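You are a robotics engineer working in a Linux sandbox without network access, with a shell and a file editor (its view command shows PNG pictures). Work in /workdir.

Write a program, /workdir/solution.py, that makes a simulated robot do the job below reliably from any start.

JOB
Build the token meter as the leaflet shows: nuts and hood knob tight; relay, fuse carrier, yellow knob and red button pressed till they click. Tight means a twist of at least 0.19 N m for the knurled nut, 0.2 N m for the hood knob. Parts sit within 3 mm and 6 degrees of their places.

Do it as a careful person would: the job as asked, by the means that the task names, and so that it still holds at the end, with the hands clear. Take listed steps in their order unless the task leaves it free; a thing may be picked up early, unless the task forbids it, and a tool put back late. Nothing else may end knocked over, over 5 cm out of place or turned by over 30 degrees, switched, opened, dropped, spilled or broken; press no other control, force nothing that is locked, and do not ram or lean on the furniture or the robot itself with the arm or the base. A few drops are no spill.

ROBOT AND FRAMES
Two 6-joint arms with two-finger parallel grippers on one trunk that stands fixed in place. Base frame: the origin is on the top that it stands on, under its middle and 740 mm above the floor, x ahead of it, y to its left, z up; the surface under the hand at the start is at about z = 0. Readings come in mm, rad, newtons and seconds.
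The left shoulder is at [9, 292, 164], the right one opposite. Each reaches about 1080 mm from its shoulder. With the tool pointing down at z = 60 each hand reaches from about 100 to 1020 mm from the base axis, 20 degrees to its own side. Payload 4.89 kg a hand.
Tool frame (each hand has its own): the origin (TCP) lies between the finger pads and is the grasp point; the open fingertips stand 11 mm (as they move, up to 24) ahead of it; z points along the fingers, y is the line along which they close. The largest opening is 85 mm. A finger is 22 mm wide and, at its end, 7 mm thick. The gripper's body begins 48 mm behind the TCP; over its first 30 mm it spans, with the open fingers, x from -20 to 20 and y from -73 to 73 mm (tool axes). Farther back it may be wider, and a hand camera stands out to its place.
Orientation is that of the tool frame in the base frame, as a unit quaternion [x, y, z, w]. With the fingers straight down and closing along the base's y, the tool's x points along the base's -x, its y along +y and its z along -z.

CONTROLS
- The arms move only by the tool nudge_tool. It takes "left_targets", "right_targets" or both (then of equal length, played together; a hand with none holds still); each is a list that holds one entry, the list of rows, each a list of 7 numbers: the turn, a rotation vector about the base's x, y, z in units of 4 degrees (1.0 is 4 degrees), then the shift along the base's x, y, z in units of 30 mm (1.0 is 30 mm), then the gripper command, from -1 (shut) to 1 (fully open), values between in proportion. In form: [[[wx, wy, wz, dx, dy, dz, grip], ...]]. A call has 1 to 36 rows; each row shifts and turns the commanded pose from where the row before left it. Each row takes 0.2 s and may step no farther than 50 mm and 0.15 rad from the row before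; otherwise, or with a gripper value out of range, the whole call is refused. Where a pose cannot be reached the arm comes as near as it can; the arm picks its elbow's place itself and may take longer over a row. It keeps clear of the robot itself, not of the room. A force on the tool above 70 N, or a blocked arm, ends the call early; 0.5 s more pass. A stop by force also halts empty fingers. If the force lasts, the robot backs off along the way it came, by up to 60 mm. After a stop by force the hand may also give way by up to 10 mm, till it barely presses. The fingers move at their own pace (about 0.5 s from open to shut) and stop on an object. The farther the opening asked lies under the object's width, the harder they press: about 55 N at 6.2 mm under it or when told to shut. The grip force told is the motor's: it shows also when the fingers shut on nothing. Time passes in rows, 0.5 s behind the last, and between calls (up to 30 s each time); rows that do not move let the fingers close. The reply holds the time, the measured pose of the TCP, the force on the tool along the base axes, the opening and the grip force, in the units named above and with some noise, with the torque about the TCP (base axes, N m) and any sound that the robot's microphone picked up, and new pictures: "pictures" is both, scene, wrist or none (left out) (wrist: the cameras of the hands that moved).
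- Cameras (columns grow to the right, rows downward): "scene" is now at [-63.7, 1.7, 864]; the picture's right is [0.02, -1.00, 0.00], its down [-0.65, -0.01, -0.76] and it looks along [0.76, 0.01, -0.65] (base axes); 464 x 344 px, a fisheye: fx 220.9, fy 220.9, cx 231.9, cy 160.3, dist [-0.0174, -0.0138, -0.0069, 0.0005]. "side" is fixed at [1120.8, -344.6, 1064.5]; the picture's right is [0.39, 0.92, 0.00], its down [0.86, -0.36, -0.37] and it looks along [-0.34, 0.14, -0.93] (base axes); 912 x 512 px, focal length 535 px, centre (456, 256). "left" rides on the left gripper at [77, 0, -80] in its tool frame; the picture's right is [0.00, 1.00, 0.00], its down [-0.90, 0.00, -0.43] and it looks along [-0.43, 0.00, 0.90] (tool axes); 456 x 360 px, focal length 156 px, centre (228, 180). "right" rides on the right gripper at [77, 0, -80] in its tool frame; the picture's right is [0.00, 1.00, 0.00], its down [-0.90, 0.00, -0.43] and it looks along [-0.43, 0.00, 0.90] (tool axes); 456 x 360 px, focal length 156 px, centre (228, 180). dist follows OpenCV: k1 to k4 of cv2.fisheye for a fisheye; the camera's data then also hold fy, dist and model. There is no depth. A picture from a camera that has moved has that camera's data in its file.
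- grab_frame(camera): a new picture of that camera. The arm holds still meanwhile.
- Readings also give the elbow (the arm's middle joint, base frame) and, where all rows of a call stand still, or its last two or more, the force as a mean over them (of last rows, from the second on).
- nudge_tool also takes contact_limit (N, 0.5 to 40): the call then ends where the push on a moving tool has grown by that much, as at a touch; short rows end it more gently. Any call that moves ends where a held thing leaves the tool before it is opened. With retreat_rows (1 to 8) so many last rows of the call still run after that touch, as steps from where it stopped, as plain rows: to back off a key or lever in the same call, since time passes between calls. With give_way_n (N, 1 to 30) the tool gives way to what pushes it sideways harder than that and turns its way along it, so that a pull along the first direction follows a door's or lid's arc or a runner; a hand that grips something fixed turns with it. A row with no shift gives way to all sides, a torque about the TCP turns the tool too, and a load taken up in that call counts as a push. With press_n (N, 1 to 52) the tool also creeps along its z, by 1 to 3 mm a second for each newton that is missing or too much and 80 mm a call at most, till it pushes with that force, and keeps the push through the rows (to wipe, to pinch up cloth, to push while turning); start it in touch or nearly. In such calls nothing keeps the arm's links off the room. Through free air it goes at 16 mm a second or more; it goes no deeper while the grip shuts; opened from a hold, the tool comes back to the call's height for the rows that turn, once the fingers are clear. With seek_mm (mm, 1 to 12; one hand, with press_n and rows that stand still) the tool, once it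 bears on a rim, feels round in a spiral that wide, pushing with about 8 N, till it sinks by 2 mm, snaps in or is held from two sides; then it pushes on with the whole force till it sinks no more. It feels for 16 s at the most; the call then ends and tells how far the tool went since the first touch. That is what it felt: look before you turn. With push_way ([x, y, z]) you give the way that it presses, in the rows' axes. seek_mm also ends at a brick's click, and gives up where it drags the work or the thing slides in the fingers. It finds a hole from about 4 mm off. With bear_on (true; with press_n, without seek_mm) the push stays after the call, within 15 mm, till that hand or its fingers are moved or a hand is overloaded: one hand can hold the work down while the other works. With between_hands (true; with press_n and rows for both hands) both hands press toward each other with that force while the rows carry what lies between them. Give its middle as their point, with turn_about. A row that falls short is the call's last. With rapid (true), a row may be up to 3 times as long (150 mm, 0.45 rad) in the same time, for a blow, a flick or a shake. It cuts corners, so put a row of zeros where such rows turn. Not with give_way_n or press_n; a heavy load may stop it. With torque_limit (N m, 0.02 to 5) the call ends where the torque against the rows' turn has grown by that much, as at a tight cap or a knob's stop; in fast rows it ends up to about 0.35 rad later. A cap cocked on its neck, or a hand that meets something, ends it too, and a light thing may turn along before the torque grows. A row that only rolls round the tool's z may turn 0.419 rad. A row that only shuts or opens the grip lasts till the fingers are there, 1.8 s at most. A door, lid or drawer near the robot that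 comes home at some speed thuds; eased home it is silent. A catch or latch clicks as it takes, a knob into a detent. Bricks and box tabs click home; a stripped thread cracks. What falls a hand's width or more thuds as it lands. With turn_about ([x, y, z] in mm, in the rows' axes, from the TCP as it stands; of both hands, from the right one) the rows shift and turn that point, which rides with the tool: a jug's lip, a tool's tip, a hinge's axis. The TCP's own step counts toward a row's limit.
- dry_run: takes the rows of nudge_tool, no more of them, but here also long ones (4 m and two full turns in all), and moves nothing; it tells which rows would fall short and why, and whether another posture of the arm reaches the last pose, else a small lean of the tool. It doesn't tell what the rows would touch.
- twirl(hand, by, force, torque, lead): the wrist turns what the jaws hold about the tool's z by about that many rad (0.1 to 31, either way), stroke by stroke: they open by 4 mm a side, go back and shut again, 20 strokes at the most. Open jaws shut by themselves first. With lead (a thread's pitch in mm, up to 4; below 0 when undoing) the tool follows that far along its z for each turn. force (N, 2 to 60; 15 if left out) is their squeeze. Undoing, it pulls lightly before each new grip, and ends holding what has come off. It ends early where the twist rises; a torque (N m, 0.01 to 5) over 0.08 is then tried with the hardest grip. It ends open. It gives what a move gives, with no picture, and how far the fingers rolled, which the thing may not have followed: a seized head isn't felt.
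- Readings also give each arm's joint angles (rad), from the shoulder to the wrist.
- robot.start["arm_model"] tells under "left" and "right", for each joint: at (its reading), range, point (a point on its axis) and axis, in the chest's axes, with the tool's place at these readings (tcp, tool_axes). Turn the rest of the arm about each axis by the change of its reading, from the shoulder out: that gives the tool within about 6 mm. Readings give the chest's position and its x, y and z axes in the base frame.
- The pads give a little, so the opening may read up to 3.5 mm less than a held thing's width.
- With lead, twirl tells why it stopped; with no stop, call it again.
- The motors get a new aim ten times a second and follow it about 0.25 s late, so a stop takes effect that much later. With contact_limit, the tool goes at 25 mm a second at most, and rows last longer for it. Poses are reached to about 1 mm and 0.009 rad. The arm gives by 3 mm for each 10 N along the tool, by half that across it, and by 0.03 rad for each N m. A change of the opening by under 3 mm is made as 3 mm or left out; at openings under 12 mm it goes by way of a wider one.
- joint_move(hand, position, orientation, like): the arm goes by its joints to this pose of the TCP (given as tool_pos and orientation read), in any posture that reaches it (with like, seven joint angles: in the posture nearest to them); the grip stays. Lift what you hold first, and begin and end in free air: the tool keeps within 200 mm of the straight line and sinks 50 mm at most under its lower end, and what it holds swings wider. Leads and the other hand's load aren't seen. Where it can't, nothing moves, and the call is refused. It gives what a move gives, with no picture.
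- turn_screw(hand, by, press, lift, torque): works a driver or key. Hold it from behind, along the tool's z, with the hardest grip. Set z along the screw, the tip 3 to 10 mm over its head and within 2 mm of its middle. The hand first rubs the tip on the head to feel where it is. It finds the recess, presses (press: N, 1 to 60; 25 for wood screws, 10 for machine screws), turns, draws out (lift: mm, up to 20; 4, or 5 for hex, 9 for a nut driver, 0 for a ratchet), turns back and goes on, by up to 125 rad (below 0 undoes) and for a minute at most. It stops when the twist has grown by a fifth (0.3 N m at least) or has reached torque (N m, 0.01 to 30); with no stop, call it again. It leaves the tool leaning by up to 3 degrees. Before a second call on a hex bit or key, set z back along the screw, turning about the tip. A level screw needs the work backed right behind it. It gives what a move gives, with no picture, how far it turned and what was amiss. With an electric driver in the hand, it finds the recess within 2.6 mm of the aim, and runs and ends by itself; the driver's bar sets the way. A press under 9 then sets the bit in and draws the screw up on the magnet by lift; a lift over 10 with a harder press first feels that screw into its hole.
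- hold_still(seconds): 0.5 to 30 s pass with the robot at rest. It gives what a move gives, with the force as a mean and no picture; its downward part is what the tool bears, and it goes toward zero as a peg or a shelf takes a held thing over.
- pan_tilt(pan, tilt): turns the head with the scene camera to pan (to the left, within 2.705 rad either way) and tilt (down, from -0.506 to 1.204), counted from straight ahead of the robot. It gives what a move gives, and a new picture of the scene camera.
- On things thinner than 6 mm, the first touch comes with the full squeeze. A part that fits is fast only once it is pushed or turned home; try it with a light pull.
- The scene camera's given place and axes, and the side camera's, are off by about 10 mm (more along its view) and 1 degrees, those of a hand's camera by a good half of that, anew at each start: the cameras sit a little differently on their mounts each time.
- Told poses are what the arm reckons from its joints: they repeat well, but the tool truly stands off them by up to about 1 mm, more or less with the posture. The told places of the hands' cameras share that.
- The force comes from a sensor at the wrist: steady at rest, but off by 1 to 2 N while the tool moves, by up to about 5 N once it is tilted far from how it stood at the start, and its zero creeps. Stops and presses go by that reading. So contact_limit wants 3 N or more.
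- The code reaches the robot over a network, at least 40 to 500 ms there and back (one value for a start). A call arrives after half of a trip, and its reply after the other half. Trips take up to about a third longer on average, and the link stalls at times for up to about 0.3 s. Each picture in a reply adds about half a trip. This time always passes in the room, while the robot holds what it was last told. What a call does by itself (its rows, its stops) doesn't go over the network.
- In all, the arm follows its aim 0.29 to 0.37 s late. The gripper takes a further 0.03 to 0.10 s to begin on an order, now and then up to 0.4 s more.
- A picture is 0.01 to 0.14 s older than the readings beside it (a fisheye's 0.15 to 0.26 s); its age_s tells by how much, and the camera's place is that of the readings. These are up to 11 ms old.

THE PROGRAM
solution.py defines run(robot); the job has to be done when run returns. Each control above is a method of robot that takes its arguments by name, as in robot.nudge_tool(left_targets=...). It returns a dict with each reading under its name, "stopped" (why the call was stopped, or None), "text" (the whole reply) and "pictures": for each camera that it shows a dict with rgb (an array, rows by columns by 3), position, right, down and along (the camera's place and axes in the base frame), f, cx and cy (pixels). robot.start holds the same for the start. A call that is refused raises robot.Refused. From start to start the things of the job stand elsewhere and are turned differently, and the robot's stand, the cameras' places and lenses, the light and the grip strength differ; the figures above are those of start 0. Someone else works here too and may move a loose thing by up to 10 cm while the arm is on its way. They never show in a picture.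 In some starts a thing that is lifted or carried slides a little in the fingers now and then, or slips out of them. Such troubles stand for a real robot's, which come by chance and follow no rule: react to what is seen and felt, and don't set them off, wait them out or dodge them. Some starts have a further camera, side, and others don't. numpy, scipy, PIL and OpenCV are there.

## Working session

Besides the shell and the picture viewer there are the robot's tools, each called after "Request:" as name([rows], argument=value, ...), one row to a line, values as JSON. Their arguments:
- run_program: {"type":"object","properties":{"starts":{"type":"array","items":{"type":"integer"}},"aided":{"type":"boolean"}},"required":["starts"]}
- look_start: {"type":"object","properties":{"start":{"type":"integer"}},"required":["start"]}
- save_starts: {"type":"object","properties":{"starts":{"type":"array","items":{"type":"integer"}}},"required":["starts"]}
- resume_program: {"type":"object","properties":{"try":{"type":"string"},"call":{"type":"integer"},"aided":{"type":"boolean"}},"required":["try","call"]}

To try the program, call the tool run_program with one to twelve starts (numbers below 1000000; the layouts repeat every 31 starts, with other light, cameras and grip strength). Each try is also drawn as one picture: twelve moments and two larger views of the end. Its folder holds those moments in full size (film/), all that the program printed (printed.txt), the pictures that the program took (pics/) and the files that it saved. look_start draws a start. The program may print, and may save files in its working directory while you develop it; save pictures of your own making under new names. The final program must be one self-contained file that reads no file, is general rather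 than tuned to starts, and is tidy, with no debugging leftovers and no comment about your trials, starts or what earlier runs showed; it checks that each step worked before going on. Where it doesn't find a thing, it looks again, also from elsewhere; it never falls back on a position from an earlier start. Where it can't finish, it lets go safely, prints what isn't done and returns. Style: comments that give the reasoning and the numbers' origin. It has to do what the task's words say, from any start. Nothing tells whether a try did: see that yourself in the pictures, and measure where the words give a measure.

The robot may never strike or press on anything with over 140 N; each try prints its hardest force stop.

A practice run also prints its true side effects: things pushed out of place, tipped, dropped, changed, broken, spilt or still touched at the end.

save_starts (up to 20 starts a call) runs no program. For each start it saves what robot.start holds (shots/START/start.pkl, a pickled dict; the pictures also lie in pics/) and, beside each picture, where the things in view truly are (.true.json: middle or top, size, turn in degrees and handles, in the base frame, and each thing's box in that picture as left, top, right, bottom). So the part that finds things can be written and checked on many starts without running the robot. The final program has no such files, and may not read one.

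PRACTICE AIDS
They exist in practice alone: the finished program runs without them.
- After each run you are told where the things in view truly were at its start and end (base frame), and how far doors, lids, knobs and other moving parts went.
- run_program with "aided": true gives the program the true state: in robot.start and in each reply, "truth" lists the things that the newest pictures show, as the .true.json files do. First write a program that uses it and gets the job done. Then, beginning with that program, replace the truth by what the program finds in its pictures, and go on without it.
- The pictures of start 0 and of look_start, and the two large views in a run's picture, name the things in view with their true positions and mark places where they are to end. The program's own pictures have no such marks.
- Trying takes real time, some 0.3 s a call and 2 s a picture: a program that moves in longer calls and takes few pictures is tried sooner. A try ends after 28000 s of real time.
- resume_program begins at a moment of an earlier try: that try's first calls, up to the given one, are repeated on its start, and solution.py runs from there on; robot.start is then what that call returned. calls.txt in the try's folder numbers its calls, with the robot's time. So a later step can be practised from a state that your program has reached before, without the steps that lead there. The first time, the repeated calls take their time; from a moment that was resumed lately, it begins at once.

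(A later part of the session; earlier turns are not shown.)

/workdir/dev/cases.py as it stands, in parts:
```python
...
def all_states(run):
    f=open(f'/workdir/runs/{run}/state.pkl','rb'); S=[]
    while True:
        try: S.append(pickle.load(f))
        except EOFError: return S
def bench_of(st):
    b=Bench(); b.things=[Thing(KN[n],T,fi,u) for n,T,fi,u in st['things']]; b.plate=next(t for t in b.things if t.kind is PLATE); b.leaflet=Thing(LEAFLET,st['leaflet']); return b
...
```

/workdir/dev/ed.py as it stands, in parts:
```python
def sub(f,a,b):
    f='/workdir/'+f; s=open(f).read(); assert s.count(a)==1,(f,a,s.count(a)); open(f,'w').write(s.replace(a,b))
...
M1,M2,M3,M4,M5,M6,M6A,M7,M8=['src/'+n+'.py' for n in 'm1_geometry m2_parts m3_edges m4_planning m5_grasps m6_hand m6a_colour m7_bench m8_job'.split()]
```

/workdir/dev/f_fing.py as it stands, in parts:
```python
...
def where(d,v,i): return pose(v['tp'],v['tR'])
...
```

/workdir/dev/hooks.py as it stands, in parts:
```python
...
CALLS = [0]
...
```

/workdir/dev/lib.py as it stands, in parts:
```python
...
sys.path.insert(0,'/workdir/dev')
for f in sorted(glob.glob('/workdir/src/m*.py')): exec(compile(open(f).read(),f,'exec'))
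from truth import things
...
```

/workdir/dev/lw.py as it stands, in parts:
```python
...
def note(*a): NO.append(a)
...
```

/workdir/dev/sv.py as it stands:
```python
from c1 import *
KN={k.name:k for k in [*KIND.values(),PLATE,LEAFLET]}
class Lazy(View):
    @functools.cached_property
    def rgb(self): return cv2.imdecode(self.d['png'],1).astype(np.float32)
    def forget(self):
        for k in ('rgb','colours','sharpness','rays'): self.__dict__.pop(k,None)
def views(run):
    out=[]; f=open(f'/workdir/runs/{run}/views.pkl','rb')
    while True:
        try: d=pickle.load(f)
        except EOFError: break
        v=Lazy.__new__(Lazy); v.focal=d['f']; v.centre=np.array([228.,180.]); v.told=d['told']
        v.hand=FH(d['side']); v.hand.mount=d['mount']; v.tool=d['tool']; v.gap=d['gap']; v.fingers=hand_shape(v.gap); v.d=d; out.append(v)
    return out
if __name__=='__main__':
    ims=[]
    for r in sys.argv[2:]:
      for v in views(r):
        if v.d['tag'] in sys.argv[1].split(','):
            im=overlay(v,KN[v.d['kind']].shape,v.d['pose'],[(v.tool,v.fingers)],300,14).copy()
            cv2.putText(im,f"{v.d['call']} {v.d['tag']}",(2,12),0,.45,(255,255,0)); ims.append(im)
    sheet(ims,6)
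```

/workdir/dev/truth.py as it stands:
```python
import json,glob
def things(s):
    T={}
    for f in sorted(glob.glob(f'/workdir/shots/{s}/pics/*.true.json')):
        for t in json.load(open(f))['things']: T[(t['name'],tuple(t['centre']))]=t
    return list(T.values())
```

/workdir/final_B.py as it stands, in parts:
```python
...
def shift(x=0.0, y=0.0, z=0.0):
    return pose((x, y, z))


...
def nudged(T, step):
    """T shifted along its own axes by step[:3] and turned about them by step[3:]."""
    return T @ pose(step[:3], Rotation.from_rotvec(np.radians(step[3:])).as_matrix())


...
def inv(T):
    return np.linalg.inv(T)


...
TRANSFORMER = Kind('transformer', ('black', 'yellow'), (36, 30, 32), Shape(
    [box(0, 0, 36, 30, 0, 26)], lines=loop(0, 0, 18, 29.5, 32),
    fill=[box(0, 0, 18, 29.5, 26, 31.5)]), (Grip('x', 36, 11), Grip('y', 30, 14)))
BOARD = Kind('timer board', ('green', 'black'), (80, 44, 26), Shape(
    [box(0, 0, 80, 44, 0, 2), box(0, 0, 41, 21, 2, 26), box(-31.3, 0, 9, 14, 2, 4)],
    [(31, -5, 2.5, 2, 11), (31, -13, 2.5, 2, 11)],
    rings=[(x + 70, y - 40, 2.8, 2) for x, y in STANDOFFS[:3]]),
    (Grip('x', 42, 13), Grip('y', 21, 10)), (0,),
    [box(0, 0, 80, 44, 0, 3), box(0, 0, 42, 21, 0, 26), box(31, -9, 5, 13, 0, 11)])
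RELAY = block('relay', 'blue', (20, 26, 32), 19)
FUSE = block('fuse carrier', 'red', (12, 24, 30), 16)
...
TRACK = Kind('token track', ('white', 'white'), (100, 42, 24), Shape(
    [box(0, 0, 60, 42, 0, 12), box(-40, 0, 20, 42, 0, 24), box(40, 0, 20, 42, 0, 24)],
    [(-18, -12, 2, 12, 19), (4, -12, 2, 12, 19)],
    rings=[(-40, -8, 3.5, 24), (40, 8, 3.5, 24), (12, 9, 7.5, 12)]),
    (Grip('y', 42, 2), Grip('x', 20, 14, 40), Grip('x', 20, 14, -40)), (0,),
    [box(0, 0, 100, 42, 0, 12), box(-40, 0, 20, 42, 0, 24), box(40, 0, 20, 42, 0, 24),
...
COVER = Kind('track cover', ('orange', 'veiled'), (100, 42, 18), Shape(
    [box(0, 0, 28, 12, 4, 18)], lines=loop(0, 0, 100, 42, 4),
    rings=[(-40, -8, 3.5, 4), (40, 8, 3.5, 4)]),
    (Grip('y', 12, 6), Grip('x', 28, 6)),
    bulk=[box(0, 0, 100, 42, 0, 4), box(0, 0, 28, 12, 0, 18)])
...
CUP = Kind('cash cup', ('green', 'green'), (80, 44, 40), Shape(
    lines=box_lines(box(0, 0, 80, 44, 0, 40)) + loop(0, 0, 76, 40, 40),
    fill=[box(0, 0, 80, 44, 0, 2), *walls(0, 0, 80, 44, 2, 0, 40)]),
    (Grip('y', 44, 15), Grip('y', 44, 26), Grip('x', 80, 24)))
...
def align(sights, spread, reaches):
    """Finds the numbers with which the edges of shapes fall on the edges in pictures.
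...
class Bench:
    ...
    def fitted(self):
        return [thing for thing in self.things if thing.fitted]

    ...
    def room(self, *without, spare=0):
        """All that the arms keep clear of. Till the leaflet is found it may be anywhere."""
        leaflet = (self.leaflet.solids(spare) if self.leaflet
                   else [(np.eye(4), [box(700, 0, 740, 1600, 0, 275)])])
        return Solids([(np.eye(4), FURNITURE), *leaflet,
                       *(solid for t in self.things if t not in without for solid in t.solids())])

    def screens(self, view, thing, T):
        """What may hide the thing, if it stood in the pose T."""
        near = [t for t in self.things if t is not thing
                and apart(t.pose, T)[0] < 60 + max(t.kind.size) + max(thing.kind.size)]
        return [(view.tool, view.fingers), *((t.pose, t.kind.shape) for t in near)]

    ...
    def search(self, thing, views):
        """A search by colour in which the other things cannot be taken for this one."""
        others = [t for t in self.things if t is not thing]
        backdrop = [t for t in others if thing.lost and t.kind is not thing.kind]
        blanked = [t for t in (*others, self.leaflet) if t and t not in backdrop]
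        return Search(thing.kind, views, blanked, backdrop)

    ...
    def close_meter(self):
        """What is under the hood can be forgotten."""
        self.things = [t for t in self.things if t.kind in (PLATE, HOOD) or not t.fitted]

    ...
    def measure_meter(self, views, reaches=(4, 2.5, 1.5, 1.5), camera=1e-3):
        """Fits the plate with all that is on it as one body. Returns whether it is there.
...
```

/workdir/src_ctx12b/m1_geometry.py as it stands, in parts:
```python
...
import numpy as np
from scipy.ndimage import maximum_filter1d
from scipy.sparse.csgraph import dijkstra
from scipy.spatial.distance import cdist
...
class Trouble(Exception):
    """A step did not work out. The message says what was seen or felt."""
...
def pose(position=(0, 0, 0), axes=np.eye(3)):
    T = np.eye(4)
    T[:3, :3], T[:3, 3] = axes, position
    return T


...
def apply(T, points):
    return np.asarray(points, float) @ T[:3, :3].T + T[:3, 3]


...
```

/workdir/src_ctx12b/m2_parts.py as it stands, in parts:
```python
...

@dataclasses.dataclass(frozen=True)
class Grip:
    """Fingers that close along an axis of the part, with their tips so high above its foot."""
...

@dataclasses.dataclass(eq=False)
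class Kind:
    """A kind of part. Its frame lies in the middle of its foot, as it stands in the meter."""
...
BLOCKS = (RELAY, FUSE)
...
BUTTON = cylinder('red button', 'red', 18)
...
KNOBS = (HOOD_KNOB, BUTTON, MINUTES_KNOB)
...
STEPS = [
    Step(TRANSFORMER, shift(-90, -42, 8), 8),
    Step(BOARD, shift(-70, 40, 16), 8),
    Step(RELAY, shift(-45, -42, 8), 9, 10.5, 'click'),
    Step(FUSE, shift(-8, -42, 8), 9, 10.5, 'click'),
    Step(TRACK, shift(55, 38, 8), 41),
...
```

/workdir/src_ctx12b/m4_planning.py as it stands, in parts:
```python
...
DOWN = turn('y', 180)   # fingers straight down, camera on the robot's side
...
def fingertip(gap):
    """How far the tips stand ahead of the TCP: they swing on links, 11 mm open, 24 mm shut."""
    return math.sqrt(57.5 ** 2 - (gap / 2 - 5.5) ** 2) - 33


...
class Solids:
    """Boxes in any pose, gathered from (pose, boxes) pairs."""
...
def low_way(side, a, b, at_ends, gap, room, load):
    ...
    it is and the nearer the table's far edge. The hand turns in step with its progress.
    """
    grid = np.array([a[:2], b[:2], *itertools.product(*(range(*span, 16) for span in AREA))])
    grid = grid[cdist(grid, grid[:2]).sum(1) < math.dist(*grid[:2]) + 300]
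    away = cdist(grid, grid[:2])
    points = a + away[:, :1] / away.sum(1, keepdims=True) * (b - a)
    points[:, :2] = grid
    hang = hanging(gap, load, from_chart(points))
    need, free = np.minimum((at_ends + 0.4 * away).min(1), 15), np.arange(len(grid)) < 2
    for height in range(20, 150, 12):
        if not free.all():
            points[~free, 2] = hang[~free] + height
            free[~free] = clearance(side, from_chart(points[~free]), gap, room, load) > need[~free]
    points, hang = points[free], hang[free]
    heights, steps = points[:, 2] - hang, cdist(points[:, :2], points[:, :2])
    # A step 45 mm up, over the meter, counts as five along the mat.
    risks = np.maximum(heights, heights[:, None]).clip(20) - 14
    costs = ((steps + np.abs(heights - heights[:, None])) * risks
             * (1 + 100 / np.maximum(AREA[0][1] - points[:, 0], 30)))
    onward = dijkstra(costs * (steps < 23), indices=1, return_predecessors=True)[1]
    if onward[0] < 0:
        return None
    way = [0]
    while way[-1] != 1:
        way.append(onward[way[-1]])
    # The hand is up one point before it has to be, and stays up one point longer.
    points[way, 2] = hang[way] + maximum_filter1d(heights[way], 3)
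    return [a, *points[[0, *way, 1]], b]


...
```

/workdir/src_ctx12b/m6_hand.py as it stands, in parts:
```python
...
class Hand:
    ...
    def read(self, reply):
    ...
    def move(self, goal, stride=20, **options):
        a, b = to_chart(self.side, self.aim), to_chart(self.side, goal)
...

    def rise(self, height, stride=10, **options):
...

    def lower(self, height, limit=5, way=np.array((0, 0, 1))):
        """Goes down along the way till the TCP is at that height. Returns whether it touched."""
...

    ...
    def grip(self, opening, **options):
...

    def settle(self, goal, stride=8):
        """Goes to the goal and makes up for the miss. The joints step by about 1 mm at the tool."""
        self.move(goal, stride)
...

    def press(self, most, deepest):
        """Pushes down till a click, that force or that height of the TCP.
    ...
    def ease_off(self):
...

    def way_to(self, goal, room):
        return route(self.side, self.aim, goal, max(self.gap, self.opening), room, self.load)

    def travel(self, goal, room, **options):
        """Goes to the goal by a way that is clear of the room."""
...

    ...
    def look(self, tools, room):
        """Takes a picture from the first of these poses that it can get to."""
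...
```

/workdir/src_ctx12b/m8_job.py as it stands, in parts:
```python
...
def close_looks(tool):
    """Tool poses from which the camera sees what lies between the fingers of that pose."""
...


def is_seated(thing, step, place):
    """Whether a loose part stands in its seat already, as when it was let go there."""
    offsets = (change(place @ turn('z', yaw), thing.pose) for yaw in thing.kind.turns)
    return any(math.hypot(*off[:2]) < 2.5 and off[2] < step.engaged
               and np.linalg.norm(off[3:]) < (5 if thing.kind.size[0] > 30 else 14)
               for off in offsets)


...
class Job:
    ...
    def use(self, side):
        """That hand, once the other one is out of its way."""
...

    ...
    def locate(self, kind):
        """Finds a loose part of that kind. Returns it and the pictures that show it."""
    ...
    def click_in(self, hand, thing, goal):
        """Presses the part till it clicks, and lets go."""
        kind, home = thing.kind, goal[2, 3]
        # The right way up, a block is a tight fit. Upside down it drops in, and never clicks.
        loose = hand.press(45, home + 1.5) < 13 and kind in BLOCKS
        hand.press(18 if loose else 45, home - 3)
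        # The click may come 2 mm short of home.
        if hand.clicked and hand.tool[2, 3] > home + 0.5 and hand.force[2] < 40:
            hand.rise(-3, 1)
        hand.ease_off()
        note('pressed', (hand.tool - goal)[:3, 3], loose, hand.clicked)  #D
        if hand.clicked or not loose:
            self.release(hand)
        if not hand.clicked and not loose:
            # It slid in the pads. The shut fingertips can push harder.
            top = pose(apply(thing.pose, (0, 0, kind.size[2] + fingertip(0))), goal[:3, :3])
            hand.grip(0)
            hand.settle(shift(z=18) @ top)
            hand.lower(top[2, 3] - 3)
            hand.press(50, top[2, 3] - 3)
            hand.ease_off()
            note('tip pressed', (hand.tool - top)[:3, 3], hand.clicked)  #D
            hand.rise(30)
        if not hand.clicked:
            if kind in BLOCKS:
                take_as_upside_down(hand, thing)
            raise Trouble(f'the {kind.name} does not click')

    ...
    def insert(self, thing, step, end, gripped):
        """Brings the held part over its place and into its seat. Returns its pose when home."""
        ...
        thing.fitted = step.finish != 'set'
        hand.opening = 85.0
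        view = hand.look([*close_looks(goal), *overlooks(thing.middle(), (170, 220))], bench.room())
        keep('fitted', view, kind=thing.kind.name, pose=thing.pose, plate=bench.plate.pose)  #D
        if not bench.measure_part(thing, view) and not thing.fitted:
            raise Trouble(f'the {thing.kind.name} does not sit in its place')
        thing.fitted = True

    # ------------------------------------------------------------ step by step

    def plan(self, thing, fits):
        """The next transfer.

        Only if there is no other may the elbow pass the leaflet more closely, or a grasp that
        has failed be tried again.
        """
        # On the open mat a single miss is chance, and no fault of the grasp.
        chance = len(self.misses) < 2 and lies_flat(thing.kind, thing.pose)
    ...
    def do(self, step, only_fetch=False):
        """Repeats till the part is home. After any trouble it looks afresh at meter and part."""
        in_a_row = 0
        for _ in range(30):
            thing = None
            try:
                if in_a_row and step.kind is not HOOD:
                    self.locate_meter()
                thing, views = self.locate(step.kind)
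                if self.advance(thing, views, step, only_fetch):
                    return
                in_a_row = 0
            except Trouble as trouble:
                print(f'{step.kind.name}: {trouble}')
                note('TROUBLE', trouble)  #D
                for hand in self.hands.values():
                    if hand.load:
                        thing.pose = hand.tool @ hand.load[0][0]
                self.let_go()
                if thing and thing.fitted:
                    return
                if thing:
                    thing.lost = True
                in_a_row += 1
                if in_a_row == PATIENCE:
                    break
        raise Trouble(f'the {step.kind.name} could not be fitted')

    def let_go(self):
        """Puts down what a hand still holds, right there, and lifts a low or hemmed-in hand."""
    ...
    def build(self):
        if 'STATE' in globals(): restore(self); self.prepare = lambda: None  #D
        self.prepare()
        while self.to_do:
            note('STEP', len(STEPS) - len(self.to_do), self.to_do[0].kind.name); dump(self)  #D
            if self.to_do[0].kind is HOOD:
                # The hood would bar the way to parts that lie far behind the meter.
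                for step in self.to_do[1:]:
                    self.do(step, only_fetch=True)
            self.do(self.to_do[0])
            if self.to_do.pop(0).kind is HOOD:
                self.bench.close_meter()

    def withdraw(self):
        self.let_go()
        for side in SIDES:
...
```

```bash
cd /workdir && cat dev/sv.py | head -40; cat > dev/ck1.py <<'EOF'
# how well do the meter views before the hood place each inner part?
from cases import *
import os
def before_hood(run):
    S=[s for s in all_states(run) if s['what']=='step' and s['k']==11]
    if not S: return None
    st=S[0]; V=[v for v in views(run) if v.d['tag']=='plate' and v.d['call']>st['calls']]
    if not V: return None
    g=[v for v in V if v.d['call']==V[0].d['call']]
    return bench_of(st),g
def fit6(b,t,T,vs,reaches=(4,3,2,1.5,1.5),spread=(4,4,4,10,10,10)):
    sc=[b.screens(v,t,T) for v in vs]
    M=T@shift(z=t.kind.size[2]/2); R=inv(M)@T
    x,share=align(lambda x:[(v,t.kind.shape,nudged(M,x)@R,h) for v,h in zip(vs,sc)],spread,reaches)
    return x,share
if __name__=='__main__':
  for run in sys.argv[1:]:
    r=before_hood(run)
    if not r: continue
    b,g=r
    for v in g: v.hand=g[0].hand
    ok=b.measure_meter(g,(6,4,3,2,1.5)) and b.measure_meter(g,camera=1)
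    out=[]
    for t in b.fitted():
        if t.kind in (TRANSFORMER,BOARD,RELAY,FUSE,CUP,COVER,TRACK):
            x,sh=fit6(b,t,t.pose,g); out.append(f"{t.kind.name[:5]} {np.linalg.norm(x[:3]):.1f}/{np.linalg.norm(x[3:]):.0f}/{sh:.2f}")
    print(run,len(g),ok,' | '.join(sorted(out)),flush=True)
EOF
export OMP_NUM_THREADS=1 OPENBLAS_NUM_THREADS=1; cd dev && time python3 ck1.py $(cd ../runs; ls -d 02[3-7]_*/views.pkl | cut -d/ -f1)
```

```text
from c1 import *
KN={k.name:k for k in [*KIND.values(),PLATE,LEAFLET]}
class Lazy(View):
    def rgb(self): return cv2.imdecode(self.d['png'],1).astype(np.float32)
    def forget(self):
        for k in ('rgb','colours','sharpness','rays'): self.__dict__.pop(k,None)
def views(run):
    out=[]; f=open(f'/workdir/runs/{run}/views.pkl','rb')
    while True:
        try: d=pickle.load(f)
        except EOFError: break
        v=Lazy.__new__(Lazy); v.focal=d['f']; v.centre=np.array([228.,180.]); v.told=d['told']
        v.hand=FH(d['side']); v.hand.mount=d['mount']; v.tool=d['tool']; v.gap=d['gap']; v.fingers=hand_shape(v.gap); v.d=d; out.append(v)
    return out
if __name__=='__main__':
    ims=[]
    for r in sys.argv[2:]:
      for v in views(r):
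        if v.d['tag'] in sys.argv[1].split(','):
            im=overlay(v,KN[v.d['kind']].shape,v.d['pose'],[(v.tool,v.fingers)],300,14).copy()
            cv2.putText(im,f"{v.d['call']} {v.d['tag']}",(2,12),0,.45,(255,255,0)); ims.append(im)
    sheet(ims,6)
023_start120 4 True cash  4.2/7/0.43 | fuse  2.1/5/0.66 | relay 1.6/5/0.75 | timer 2.7/1/0.74 | token 8.0/12/0.41 | track 1.4/2/0.66 | trans 1.0/2/0.78
023_start121 4 True cash  2.5/4/0.71 | fuse  1.0/1/0.80 | relay 0.4/1/0.87 | timer 1.2/0/0.85 | token 7.0/9/0.51 | track 1.4/1/0.78 | trans 1.2/2/0.83
023_start122 4 True cash  2.3/4/0.75 | fuse  0.6/1/0.89 | relay 0.3/1/0.86 | timer 0.3/1/0.89 | token 7.6/7/0.47 | track 1.3/1/0.85 | trans 1.0/4/0.84
023_start123 4 True cash  2.7/3/0.79 | fuse  1.6/4/0.73 | relay 0.5/1/0.88 | timer 1.0/1/0.82 | token 5.0/11/0.48 | track 1.3/2/0.80 | trans 1.1/2/0.74
023_start124 4 True cash  2.5/2/0.68 | fuse  0.6/2/0.79 | relay 0.2/2/0.78 | timer 1.8/1/0.64 | token 6.7/11/0.54 | track 1.0/1/0.80 | trans 1.2/3/0.64
023_start125 4 True cash  2.0/4/0.73 | fuse  1.1/2/0.75 | relay 0.5/2/0.80 | timer 0.4/0/0.77 | token 0.4/2/0.66 | track 0.7/2/0.81 | trans 0.6/2/0.72
023_start126 4 True cash  1.7/3/0.78 | fuse  0.8/1/0.83 | relay 1.7/4/0.80 | timer 0.8/0/0.80 | token 0.8/0/0.60 | track 0.9/2/0.78 | trans 1.0/2/0.74
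023_start127 4 True cash  2.5/3/0.71 | fuse  0.5/4/0.81 | relay 1.2/5/0.83 | timer 1.3/0/0.77 | token 7.8/7/0.44 | track 1.3/2/0.77 | trans 1.4/3/0.78
023_start128 4 True cash  3.0/2/0.66 | fuse  3.1/4/0.75 | relay 0.8/4/0.80 | timer 1.5/0/0.78 | token 7.0/8/0.48 | track 1.7/2/0.75 | trans 1.6/2/0.75
023_start129 4 True cash  2.0/4/0.78 | fuse  0.5/1/0.77 | relay 0.5/1/0.88 | timer 0.8/0/0.83 | token 9.1/9/0.57 | track 0.2/1/0.90 | trans 0.6/2/0.74
023_start130 4 True cash  1.6/3/0.75 | fuse  1.5/2/0.80 | relay 1.5/2/0.82 | timer 0.6/1/0.77 | token 0.3/1/0.59 | track 0.6/3/0.72 | trans 0.8/3/0.72
023_start131 4 True cash  1.7/4/0.75 | fuse  0.6/1/0.85 | relay 0.8/1/0.95 | timer 0.9/0/0.85 | token 3.4/8/0.61 | track 0.8/1/0.89 | trans 1.2/2/0.77Traceback (most recent call last):
  File "/workdir/dev/ck1.py", line 18, in <module>
    r=before_hood(run)
  File "/workdir/dev/ck1.py", line 5, in before_hood
    S=[s for s in all_states(run) if s['what']=='step' and s['k']==11]
                  ~~~~~~~~~~^^^^^
  File "/workdir/dev/cases.py", line 3, in all_states
    f=open(f'/workdir/runs/{run}/state.pkl','rb'); S=[]
FileNotFoundError: [Errno 2] No such file or directory: '/workdir/runs/024_start129/state.pkl'

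real	0m19.332s
user	0m15.967s
sys	0m0.905s
```

```bash
cd /workdir && cp -r src src_ctx13 && cat dev/ed.py && grep -n "maximum_filter1d" src/*.py && python3 - <<'EOF'
import sys
sys.path.insert(0,'/workdir/dev')
from ed import *
M1='/workdir/src/m1_geometry.py';M2='/workdir/src/m2_parts.py';M4='/workdir/src/m4_planning.py';M6='/workdir/src/m6_hand.py';M8='/workdir/src/m8_job.py'
def rep(f,a,b):
    s=open(f).read(); assert s.count(a)==1,(f,a,s.count(a)); open(f,'w').write(s.replace(a,b))
rep(M1,"from scipy.ndimage import maximum_filter1d\n","")
rep(M2,"@dataclasses.dataclass\nclass Step:","@dataclasses.dataclass(eq=False)\nclass Step:")
rep(M4,"""    heights, steps = points[:, 2] - hang, cdist(points[:, :2], points[:, :2])
""","""    steps = cdist(points[:, :2], points[:, :2])
    # The lagging arm cuts corners, so each point is made as high as the highest one next to it.
    heights = np.where(steps < 23, points[:, 2] - hang, 0).max(1)
    points[:, 2] = hang + heights
""")
rep(M4,"""    # The hand is up one point before it has to be, and stays up one point longer.
    points[way, 2] = hang[way] + maximum_filter1d(heights[way], 3)
""","")
rep(M6,'''    def way_to(self, goal, room):''','''    def poke(self, top, most, proud):
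        """Sets the shut fingertips on a part that they should meet in the pose top.

        While it stands prouder than that, they push it with that force at most. Returns how proud
        it stands in the end.
        """
        self.clicked = False
        self.grip(0)
        self.settle(shift(z=18) @ top)
        self.lower(top[2, 3] - 5)
        note('touch', self.tool[2, 3] - top[2, 3], self.force)  #D
        self.press(most, top[2, 3] + proud)
        proud = self.tool[2, 3] - top[2, 3]
        self.ease_off()
        self.rise(30)
        return proud

    def way_to(self, goal, room):''')
rep(M8,'''def is_seated(thing, step, place):''','''def tips_on(thing, tool=DOWN):
    """The tool, turned as it is, with its shut fingertips on the top of a part."""
    return pose(apply(thing.pose, (0, 0, thing.kind.size[2] + fingertip(0))), tool[:3, :3])


def is_seated(thing, step, place):''')
rep(M8,'''            top = pose(apply(thing.pose, (0, 0, kind.size[2] + fingertip(0))), goal[:3, :3])
            hand.grip(0)
            hand.settle(shift(z=18) @ top)
            hand.lower(top[2, 3] - 3)
            hand.press(50, top[2, 3] - 3)
            hand.ease_off()
            note('tip pressed', (hand.tool - top)[:3, 3], hand.clicked)  #D
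            hand.rise(30)
''','''            hand.poke(tips_on(thing, goal), 50, -3)
            note('tip pressed', hand.clicked)  #D
''')
rep(M8,'''    # ------------------------------------------------------------ step by step
''','''    def is_still_home(self, kind):
        """Feels whether a part fitted earlier has been knocked since. If so, it counts as lost.

        A push fit that only stands proud is pressed home again.
        """
        bench = self.bench
        thing = next(thing for thing in bench.things if thing.kind is kind)
        if not thing.fitted:
            return False
        hand = self.use('right')
        hand.grip(0)
        view = hand.look((shift(z=z) @ tips_on(thing) for z in range(20, 120, 8)), bench.room())
        if not bench.measure_meter([view]):
            raise Trouble('the meter is not where it was')
        proud = hand.poke(tips_on(thing), 50 * (kind in (*BLOCKS, *KNOBS)), 1)
        note('still home', kind.name, proud, hand.clicked)  #D
        # The touch is good to about 1 mm. Out of its seat, a part stands 4 mm higher or is gone.
        thing.fitted = hand.clicked or abs(proud) < 2.5
        thing.lost = not thing.fitted
        return thing.fitted

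    # ------------------------------------------------------------ step by step
''')
rep(M8,'''        """Repeats till the part is home. After any trouble it looks afresh at meter and part."""
''','''        """Repeats till the part is home. After any trouble it looks afresh at meter and part.

        A step that was done before is checked, and only done again if its part has come out.
        """
''')
rep(M8,'''                thing, views = self.locate(step.kind)
''','''                if step not in self.to_do and self.is_still_home(step.kind):
                    return
                thing, views = self.locate(step.kind)
''')
rep(M8,'''                    self.do(step, only_fetch=True)
''','''                    self.do(step, only_fetch=True)
                # It also hides the first four parts, which no nut holds down.
                for step in STEPS[:4]:
                    self.do(step)
''')
rep(M8,'''                self.bench.close_meter()
''','''                self.bench.close_meter()
        # The red button, since the last knob may have been carried past it.
        self.do(STEPS[-2])
''')
EOF
cat > dev/x_knock.py <<'EOF'
# practice only: knock a fitted part before it is checked, to try the recovery
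_do=Job.do; _done=set()
def knock(job,kind,way,more,depth):
    b=job.bench; thing=next(t for t in b.things if t.kind is kind); hand=job.use('right'); hand.grip(0)
    half=(kind.size[1] if kind is not BUTTON else 18)/2
    at=shift(way*(half+11+3),0,-depth)@tips_on(thing)
    hand.travel(shift(z=60)@at,b.room()); hand.settle(shift(z=20)@at); hand.lower(at[2,3])
    for k in range(24):
        hand.move(shift(-2*way)@hand.aim,2); txt=hand.reply['text']
        note('KNOCK',kind.name,k,hand.force,'pop' in txt)
        if re.search(r'\bpop\b',txt) or abs(hand.force[0])>45: break
    if more: hand.move(shift(-more*way)@hand.aim,4)
    hand.move(shift(12*way)@hand.aim,4); hand.rise(70); hand.opening=85.0
    hand.look(close_looks(tips_on(thing)),b.room())
    print('knocked',kind.name,way,more,depth,'picture',CALLS[0])
def do(self,step,only_fetch=False):
    if step not in self.to_do and step.kind in (TRANSFORMER,BUTTON) and step.kind not in _done:
        _done.add(step.kind)
        rng=np.random.default_rng(int(abs(self.hands['right'].robot.start['right_tool_pos'][0])*10))
        try:
            if step.kind is TRANSFORMER:
                knock(self,FUSE if rng.random()<.6 else RELAY,1,int(rng.choice([0,3,8])),int(rng.choice([6,10])))
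        except Trouble as t:
            print('knock trouble',t); self.let_go()
    return _do(self,step,only_fetch)
Job.do=do
EOF
python3 build.py dev x_knock.py; awk 'length>100 && !/#D/' src/*.py; cat dev/lw3.py | head -40
```

```text
def sub(f,a,b):
    f='/workdir/'+f; s=open(f).read(); assert s.count(a)==1,(f,a,s.count(a)); open(f,'w').write(s.replace(a,b))
def between(f,a,b,new):
    f='/workdir/'+f; s=open(f).read(); i=s.index(a); j=s.index(b,i) if b else len(s); open(f,'w').write(s[:i]+new+s[j:])
M1,M2,M3,M4,M5,M6,M6A,M7,M8=['src/'+n+'.py' for n in 'm1_geometry m2_parts m3_edges m4_planning m5_grasps m6_hand m6a_colour m7_bench m8_job'.split()]
src/m1_geometry.py:14:from scipy.ndimage import maximum_filter1d
src/m4_planning.py:183:    points[way, 2] = hang[way] + maximum_filter1d(heights[way], 3)
2300 lines
import pickle,glob,numpy as np,cv2,sys,itertools
O=[o for f in sorted(glob.glob('/tmp/lw_*.pkl')) for o in pickle.load(open(f,'rb'))]
X=[o for o in O if o['kind'] in sys.argv[1].split(',') and (o['fin'] or 'all' in sys.argv)][:12]
ims=[]
for o in X:
    im=np.full((260,480,3),255,np.uint8); P=lambda x,y:(int((400-y)*0.4),int((1060-x)*0.4))
    for c,a,h in zip(*o['room']):
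        cs=np.array([c+a@(h*s) for s in itertools.product((-1,1),repeat=3)]); top=cs[:,2].max()
        cv2.polylines(im,[cv2.convexHull(np.array([P(*p[:2]) for p in cs]))],True,(int(max(0,200-top*2)),)*3,1)
    for p,f in zip(o['pts'],o['foot']): cv2.circle(im,P(*p[:2]),1,(0,160,0) if f<25 else (255,120,0) if f<45 else (0,160,255) if f<70 else (0,0,255),-1)
    cv2.putText(im,f"{o['s']} {o['kind']} max {o['foot'].max():.0f} minclear {o['clear'][8:-8].min() if len(o['clear'])>17 else 0:.0f}",(4,250),0,0.45,(0,0,0)); ims.append(im)
while len(ims)%3: ims.append(im*0)
cv2.imwrite('/tmp/m.png',np.vstack([np.hstack(ims[i:i+3]) for i in range(0,len(ims),3)]))
```

```bash
cd /workdir && cat dev/lw2.py; echo ------; cat dev/lw.py | head -30; echo -----; cat dev/mv2.py | head -40
```

```text
import pickle,glob,numpy as np
O=[o for f in glob.glob('/tmp/lw_*.pkl') for o in pickle.load(open(f,'rb'))]
for k in dict.fromkeys(o['kind'] for o in O):
  for fin in (True,False):
    X=[o for o in O if o['kind']==k and o['fin']==fin]
    if X: print(f"{k:13} {fin!s:5} n{len(X):3} nolow {sum(bool(o['no']) for o in X):2} (notfree {sum(o['no'][0][1] for o in X if o['no'])}, short {sum(o['D']<=30 for o in X)}) dt {np.mean([o['dt'] for o in X]):.1f}/{max(o['dt'] for o in X):.1f} D {np.mean([o['D'] for o in X]):.0f} L {np.mean([o['L'] for o in X]):.0f} >35: {np.mean([o['high'] for o in X]):.0f} >60: {np.mean([o['hh'] for o in X]):.0f} rows {np.mean([o['rows'] for o in X]):.0f}")
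------
from mv2 import *
import pickle
out=[]; NO=[]
def note(*a): NO.append(a)
import lib; lib.note=note
for s in range(int(sys.argv[1]),int(sys.argv[2])):
    b,_=world(s,0)
    for k,step in enumerate(STEPS):
        th=next(t for t in b.loose() if t.kind is step.kind); kind=th.kind
        place=b.base_of(step).pose@step.place
        fits=list(fitting_choices(kind,place,b.room(*b.things)))
        for n in range(5):
            o=next((o for spare in (0,-5) for o in Transfers(th,fits,b.room(th,spare=spare)).options()),None)
            if o is None: print(s,kind.name,'FAIL'); break
            g,end,fin=o; room=b.room(th); load=[(inv(g.tool),kind.bulk)]
            A=shift(z=20)@th.pose@g.tool
            goals=[shift(z=step.entry+z)@end@g.tool for z in range(12,120,8)] if fin else [shift(z=22)@end@g.tool]
            B=next((G for G in goals if clearance(g.side,G,g.width,room,load)[0]>6),goals[0])
            NO.clear(); t0=time.process_time(); r=route(g.side,A,B,g.width,room,load); dt=time.process_time()-t0
            if r is None: print(s,kind.name,'NOROUTE')
            else:
                pts=np.vstack([steps_between(p,q,5,2) for p,q in zip(r,r[1:])]); T=from_chart(pts); foot=T[:,2,3]-hanging(g.width,load,T)
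                ds=np.r_[0,np.linalg.norm(np.diff(pts[:,:3],axis=0),axis=1)]
                out.append(dict(s=s,kind=kind.name,fin=fin,dt=dt,no=list(NO),L=ds.sum(),high=ds[foot>35].sum(),hh=ds[foot>60].sum(),D=math.dist(A[:2,3],B[:2,3]),pts=pts,foot=foot,clear=clearance(g.side,T,g.width,room,load),room=(room.centres,room.axes,room.halves),rows=sum(len(steps_between(p,q,25,6)) for p,q in zip(r,r[1:]))))
            th.pose=end
            if fin: break
        th.pose=place; th.fitted=True
        if kind is HOOD: b.close_meter()
pickle.dump(out,open(f'/tmp/lw_{sys.argv[1]}.pkl','wb'))
-----
# random moves by 'someone': how often has the planner no way?  mv2.py seed count
from lib import *
def world(s,k):
    things,plate,leaf=true_world(s); b=Bench(); b.leaflet=Thing(LEAFLET,leaf); b.plate=Thing(PLATE,plate,True); b.things=[b.plate,*things]
    for step in STEPS[:k]:
        th=next(t for t in b.loose() if t.kind is step.kind); th.pose=b.base_of(step).pose@step.place; th.fitted=True
        if step.kind is HOOD: b.close_meter()
    return b,next(t for t in b.loose() if t.kind is STEPS[k].kind)
def plan_all(b,th,step,n=4):
    place=b.base_of(step).pose@step.place
    fits=list(fitting_choices(step.kind,place,b.room(*b.things))); txt=''
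    for k in range(n):
        t0=time.time()
        o=next((o for spare in (0,-5) for o in Transfers(th,fits,b.room(th,spare=spare)).options()),None)
        if o is None: return txt+f' FAIL({time.time()-t0:.0f}s)'
        g,end,fin=o; tool=th.pose@g.tool
        txt+=f' {g.side[0]}{math.degrees(math.acos(min(1,-tool[2,2]))):.0f} w{g.width:.0f} p{g.play:.0f} ({time.time()-t0:.0f}s)'+('' if fin else f'>{end[0,3]:.0f},{end[1,3]:.0f},{end[2,2]:.0f}')
        th.pose=end
        if fin: return txt
    return txt+' LONG'
def cases(seed,count):
    rng=np.random.default_rng(seed); n=0
    while n<count:
        s,k=int(rng.integers(31)),int(rng.integers(15)); b,th=world(s,k); a=rng.uniform(0,2*np.pi); r=rng.uniform(60,100)
        T=shift(r*math.cos(a),r*math.sin(a))@shift(*th.pose[:3,3])@turn('z',rng.uniform(-30,30))@pose(axes=th.pose[:3,:3])
        if extent(th.kind,T)[1][0]>1050 or T[0,3]>1020 or b.room(th).distance_to_solids(Solids([(np.eye(4),th.kind.bulk)]),T[None])[0]<10: continue
        n+=1; th.pose=T; yield n,s,k,b,th
if __name__=='__main__':
    only=[int(a) for a in sys.argv[3:]]
    for n,s,k,b,th in cases(int(sys.argv[1]),int(sys.argv[2])):
        if only and n not in only: continue
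        at=th.pose[:2,3].round(); print(n,s,th.kind.name,at,round(yaw_of(stance(th.kind,th.pose)[0])),plan_all(b,th,STEPS[k],1 if not only else 4),flush=True)
```

```bash
cd /workdir/dev && export OMP_NUM_THREADS=1 OPENBLAS_NUM_THREADS=1 && sed -i "s#glob.glob('/workdir/src/m\*.py')#glob.glob('/workdir/'+__import__('os').environ.get('SRC','src')+'/m*.py')#" lib.py && head -3 lib.py && rm -f /tmp/lw_*.pkl && sed "s#/tmp/lw_#/tmp/old_lw_#" lw.py > lw_old.py && (SRC=src_ctx13 timeout 550 python3 lw_old.py 0 12 & timeout 550 python3 lw.py 0 12; wait) ; echo NEW; python3 lw2.py; echo OLD; sed "s#/tmp/lw_#/tmp/old_lw_#" lw2.py | python3 -
```

```text
import glob,pickle,time,sys
sys.path.insert(0,'/workdir/dev')
for f in sorted(glob.glob('/workdir/'+__import__('os').environ.get('SRC','src')+'/m*.py')): exec(compile(open(f).read(),f,'exec'))
NEW
transformer   True  n 12 nolow  0 (notfree 0, short 0) dt 0.6/1.0 D 250 L 362 >35: 167 >60: 11 rows 28
transformer   False n  2 nolow  0 (notfree 0, short 0) dt 0.2/0.2 D 67 L 126 >35: 82 >60: 0 rows 16
timer board   True  n 12 nolow  0 (notfree 0, short 0) dt 0.8/1.1 D 228 L 404 >35: 294 >60: 106 rows 29
timer board   False n  1 nolow  0 (notfree 0, short 0) dt 0.4/0.4 D 133 L 134 >35: 0 >60: 0 rows 30
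relay         True  n 12 nolow  0 (notfree 0, short 0) dt 0.4/0.8 D 129 L 214 >35: 132 >60: 0 rows 21
relay         False n 21 nolow  5 (notfree 0, short 5) dt 0.4/0.8 D 95 L 142 >35: 37 >60: 5 rows 30
fuse carrier  True  n 12 nolow  0 (notfree 0, short 0) dt 0.5/0.8 D 161 L 279 >35: 178 >60: 0 rows 21
fuse carrier  False n 21 nolow  4 (notfree 0, short 4) dt 0.5/1.3 D 114 L 179 >35: 57 >60: 2 rows 29
token track   True  n 12 nolow  0 (notfree 0, short 0) dt 1.0/1.3 D 276 L 540 >35: 319 >60: 188 rows 40
token track   False n  4 nolow  0 (notfree 0, short 0) dt 0.8/1.2 D 228 L 351 >35: 232 >60: 32 rows 26
magnet        True  n 12 nolow  1 (notfree 1, short 0) dt 0.6/1.3 D 187 L 380 >35: 198 >60: 94 rows 33
magnet        False n  8 nolow  0 (notfree 0, short 0) dt 0.5/0.9 D 166 L 227 >35: 63 >60: 12 rows 22
gauge rail    True  n 12 nolow  0 (notfree 0, short 0) dt 0.7/1.3 D 197 L 329 >35: 180 >60: 71 rows 35
gauge rail    False n  4 nolow  0 (notfree 0, short 0) dt 0.8/1.2 D 235 L 478 >35: 58 >60: 0 rows 31
track cover   True  n 12 nolow  0 (notfree 0, short 0) dt 0.8/1.1 D 193 L 395 >35: 288 >60: 203 rows 34
track cover   False n 12 nolow  1 (notfree 0, short 0) dt 0.6/1.4 D 157 L 242 >35: 150 >60: 79 rows 22
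knurled nut   True  n 24 nolow  0 (notfree 0, short 0) dt 0.6/0.9 D 130 L 227 >35: 168 >60: 111 rows 26
knurled nut   False n 17 nolow  0 (notfree 0, short 0) dt 0.6/0.9 D 208 L 332 >35: 117 >60: 46 rows 28
cash cup      True  n 12 nolow  0 (notfree 0, short 0) dt 1.0/1.4 D 405 L 588 >35: 337 >60: 97 rows 46
cash cup      False n  1 nolow  0 (notfree 0, short 0) dt 0.4/0.4 D 125 L 137 >35: 0 >60: 0 rows 15
hood          True  n 12 nolow  2 (notfree 0, short 0) dt 1.5/4.4 D 277 L 397 >35: 361 >60: 313 rows 43
hood          False n  6 nolow  0 (notfree 0, short 0) dt 0.5/0.5 D 127 L 165 >35: 42 >60: 0 rows 31
hood knob     True  n 12 nolow  0 (notfree 0, short 0) dt 0.5/0.6 D 211 L 397 >35: 337 >60: 232 rows 28
hood knob     False n 10 nolow  0 (notfree 0, short 0) dt 0.2/0.3 D 169 L 283 >35: 68 >60: 24 rows 34
red button    True  n 12 nolow  0 (notfree 0, short 0) dt 0.3/0.4 D 89 L 165 >35: 149 >60: 117 rows 18
red button    False n 12 nolow  1 (notfree 1, short 0) dt 0.3/0.4 D 208 L 300 >35: 83 >60: 42 rows 30
yellow knob   True  n 12 nolow  0 (notfree 0, short 0) dt 0.5/0.7 D 211 L 322 >35: 158 >60: 119 rows 31
yellow knob   False n  2 nolow  0 (notfree 0, short 0) dt 0.2/0.2 D 81 L 132 >35: 46 >60: 0 rows 18
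OLD
transformer   True  n 12 nolow  0 (notfree 0, short 0) dt 0.6/1.0 D 250 L 338 >35: 54 >60: 0 rows 27
transformer   False n  2 nolow  0 (notfree 0, short 0) dt 0.2/0.2 D 67 L 73 >35: 0 >60: 0 rows 16
timer board   True  n 12 nolow  0 (notfree 0, short 0) dt 0.8/1.1 D 228 L 311 >35: 130 >60: 0 rows 26
timer board   False n  1 nolow  0 (notfree 0, short 0) dt 0.4/0.4 D 133 L 137 >35: 0 >60: 0 rows 31
relay         True  n 12 nolow  0 (notfree 0, short 0) dt 0.4/0.7 D 129 L 222 >35: 18 >60: 0 rows 21
relay         False n 21 nolow  5 (notfree 0, short 5) dt 0.4/0.7 D 95 L 115 >35: 6 >60: 0 rows 30
fuse carrier  True  n 12 nolow  0 (notfree 0, short 0) dt 0.5/0.7 D 161 L 290 >35: 23 >60: 0 rows 22
fuse carrier  False n 21 nolow  4 (notfree 0, short 4) dt 0.4/1.3 D 114 L 144 >35: 20 >60: 0 rows 28
token track   True  n 12 nolow  0 (notfree 0, short 0) dt 1.0/1.4 D 276 L 467 >35: 197 >60: 106 rows 37
token track   False n  4 nolow  0 (notfree 0, short 0) dt 0.7/1.3 D 228 L 296 >35: 75 >60: 0 rows 24
magnet        True  n 12 nolow  0 (notfree 0, short 0) dt 0.6/1.2 D 187 L 364 >35: 20 >60: 0 rows 34
magnet        False n  8 nolow  0 (notfree 0, short 0) dt 0.5/0.8 D 166 L 188 >35: 18 >60: 0 rows 21
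gauge rail    True  n 12 nolow  0 (notfree 0, short 0) dt 0.7/1.2 D 197 L 298 >35: 98 >60: 0 rows 34
gauge rail    False n  4 nolow  0 (notfree 0, short 0) dt 0.8/1.1 D 235 L 437 >35: 20 >60: 0 rows 30
track cover   True  n 12 nolow  0 (notfree 0, short 0) dt 0.8/1.1 D 193 L 446 >35: 229 >60: 105 rows 36
track cover   False n 12 nolow  1 (notfree 0, short 0) dt 0.6/1.3 D 157 L 192 >35: 80 >60: 42 rows 21
knurled nut   True  n 24 nolow  0 (notfree 0, short 0) dt 0.6/0.8 D 130 L 223 >35: 103 >60: 54 rows 27
knurled nut   False n 17 nolow  0 (notfree 0, short 0) dt 0.6/1.0 D 208 L 282 >35: 10 >60: 7 rows 27
cash cup      True  n 12 nolow  0 (notfree 0, short 0) dt 1.0/1.6 D 405 L 503 >35: 117 >60: 0 rows 43
cash cup      False n  1 nolow  0 (notfree 0, short 0) dt 0.4/0.4 D 125 L 134 >35: 0 >60: 0 rows 14
hood          True  n 12 nolow  2 (notfree 0, short 0) dt 1.5/4.3 D 277 L 388 >35: 342 >60: 303 rows 42
hood          False n  6 nolow  1 (notfree 1, short 0) dt 0.5/0.6 D 127 L 139 >35: 24 >60: 0 rows 31
hood knob     True  n 12 nolow  0 (notfree 0, short 0) dt 0.5/0.7 D 211 L 463 >35: 237 >60: 179 rows 32
hood knob     False n 10 nolow  0 (notfree 0, short 0) dt 0.2/0.3 D 169 L 186 >35: 0 >60: 0 rows 32
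red button    True  n 12 nolow  0 (notfree 0, short 0) dt 0.3/0.4 D 89 L 159 >35: 133 >60: 104 rows 19
red button    False n 12 nolow  1 (notfree 1, short 0) dt 0.3/0.4 D 208 L 239 >35: 35 >60: 21 rows 28
yellow knob   True  n 12 nolow  0 (notfree 0, short 0) dt 0.4/0.7 D 211 L 309 >35: 147 >60: 120 rows 31
yellow knob   False n  2 nolow  0 (notfree 0, short 0) dt 0.2/0.2 D 81 L 88 >35: 0 >60: 0 rows 20
```

```bash
cd /workdir && cp src_ctx13/m4_planning.py src/ && cp src_ctx13/m1_geometry.py src/ && python3 - <<'EOF'
import sys
sys.path.insert(0,'/workdir/dev')
from ed import *
sub(M4,"""    need, free = np.minimum((at_ends + 0.4 * away).min(1), 15), np.arange(len(grid)) < 2
""","""    # A long load does not roll, but it swings out where it turns or slides, so it gets more room.
    wanted = 25 if Solids(load).halves.max() > 25 else 15
    need, free = np.minimum((at_ends + 0.4 * away).min(1), wanted), np.arange(len(grid)) < 2
""")
EOF
cd dev && export OMP_NUM_THREADS=1 OPENBLAS_NUM_THREADS=1 && rm /tmp/lw_*.pkl && (timeout 550 python3 lw.py 0 12 & timeout 550 python3 lw.py 12 24; wait); python3 lw2.py | grep -E "board|track|cup|hood "; cd ..; python3 build.py dev x_knock.py; awk 'length>100 && !/#D/' src/*.py
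```

```text
timer board   True  n 24 nolow  0 (notfree 0, short 0) dt 1.0/1.6 D 221 L 296 >35: 209 >60: 6 rows 27
timer board   False n  6 nolow  0 (notfree 0, short 0) dt 0.6/1.1 D 137 L 155 >35: 57 >60: 29 rows 25
token track   True  n 24 nolow  0 (notfree 0, short 0) dt 1.3/1.9 D 289 L 463 >35: 301 >60: 142 rows 37
token track   False n  7 nolow  0 (notfree 0, short 0) dt 0.9/1.5 D 212 L 310 >35: 134 >60: 22 rows 30
track cover   True  n 24 nolow  0 (notfree 0, short 0) dt 0.9/1.4 D 183 L 374 >35: 282 >60: 178 rows 31
track cover   False n 25 nolow  3 (notfree 0, short 1) dt 0.8/1.7 D 177 L 242 >35: 144 >60: 83 rows 23
cash cup      True  n 24 nolow  0 (notfree 0, short 0) dt 1.2/1.9 D 387 L 488 >35: 273 >60: 152 rows 41
cash cup      False n  4 nolow  0 (notfree 0, short 0) dt 0.5/0.6 D 169 L 190 >35: 24 >60: 0 rows 18
hood          True  n 24 nolow  3 (notfree 0, short 0) dt 1.7/4.6 D 294 L 400 >35: 361 >60: 321 rows 42
hood          False n 12 nolow  1 (notfree 1, short 0) dt 0.6/0.7 D 138 L 153 >35: 12 >60: 0 rows 33
hood knob     True  n 24 nolow  0 (notfree 0, short 0) dt 0.6/0.7 D 212 L 461 >35: 237 >60: 180 rows 37
hood knob     False n 18 nolow  0 (notfree 0, short 0) dt 0.2/0.3 D 170 L 184 >35: 0 >60: 0 rows 27
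2302 lines
```

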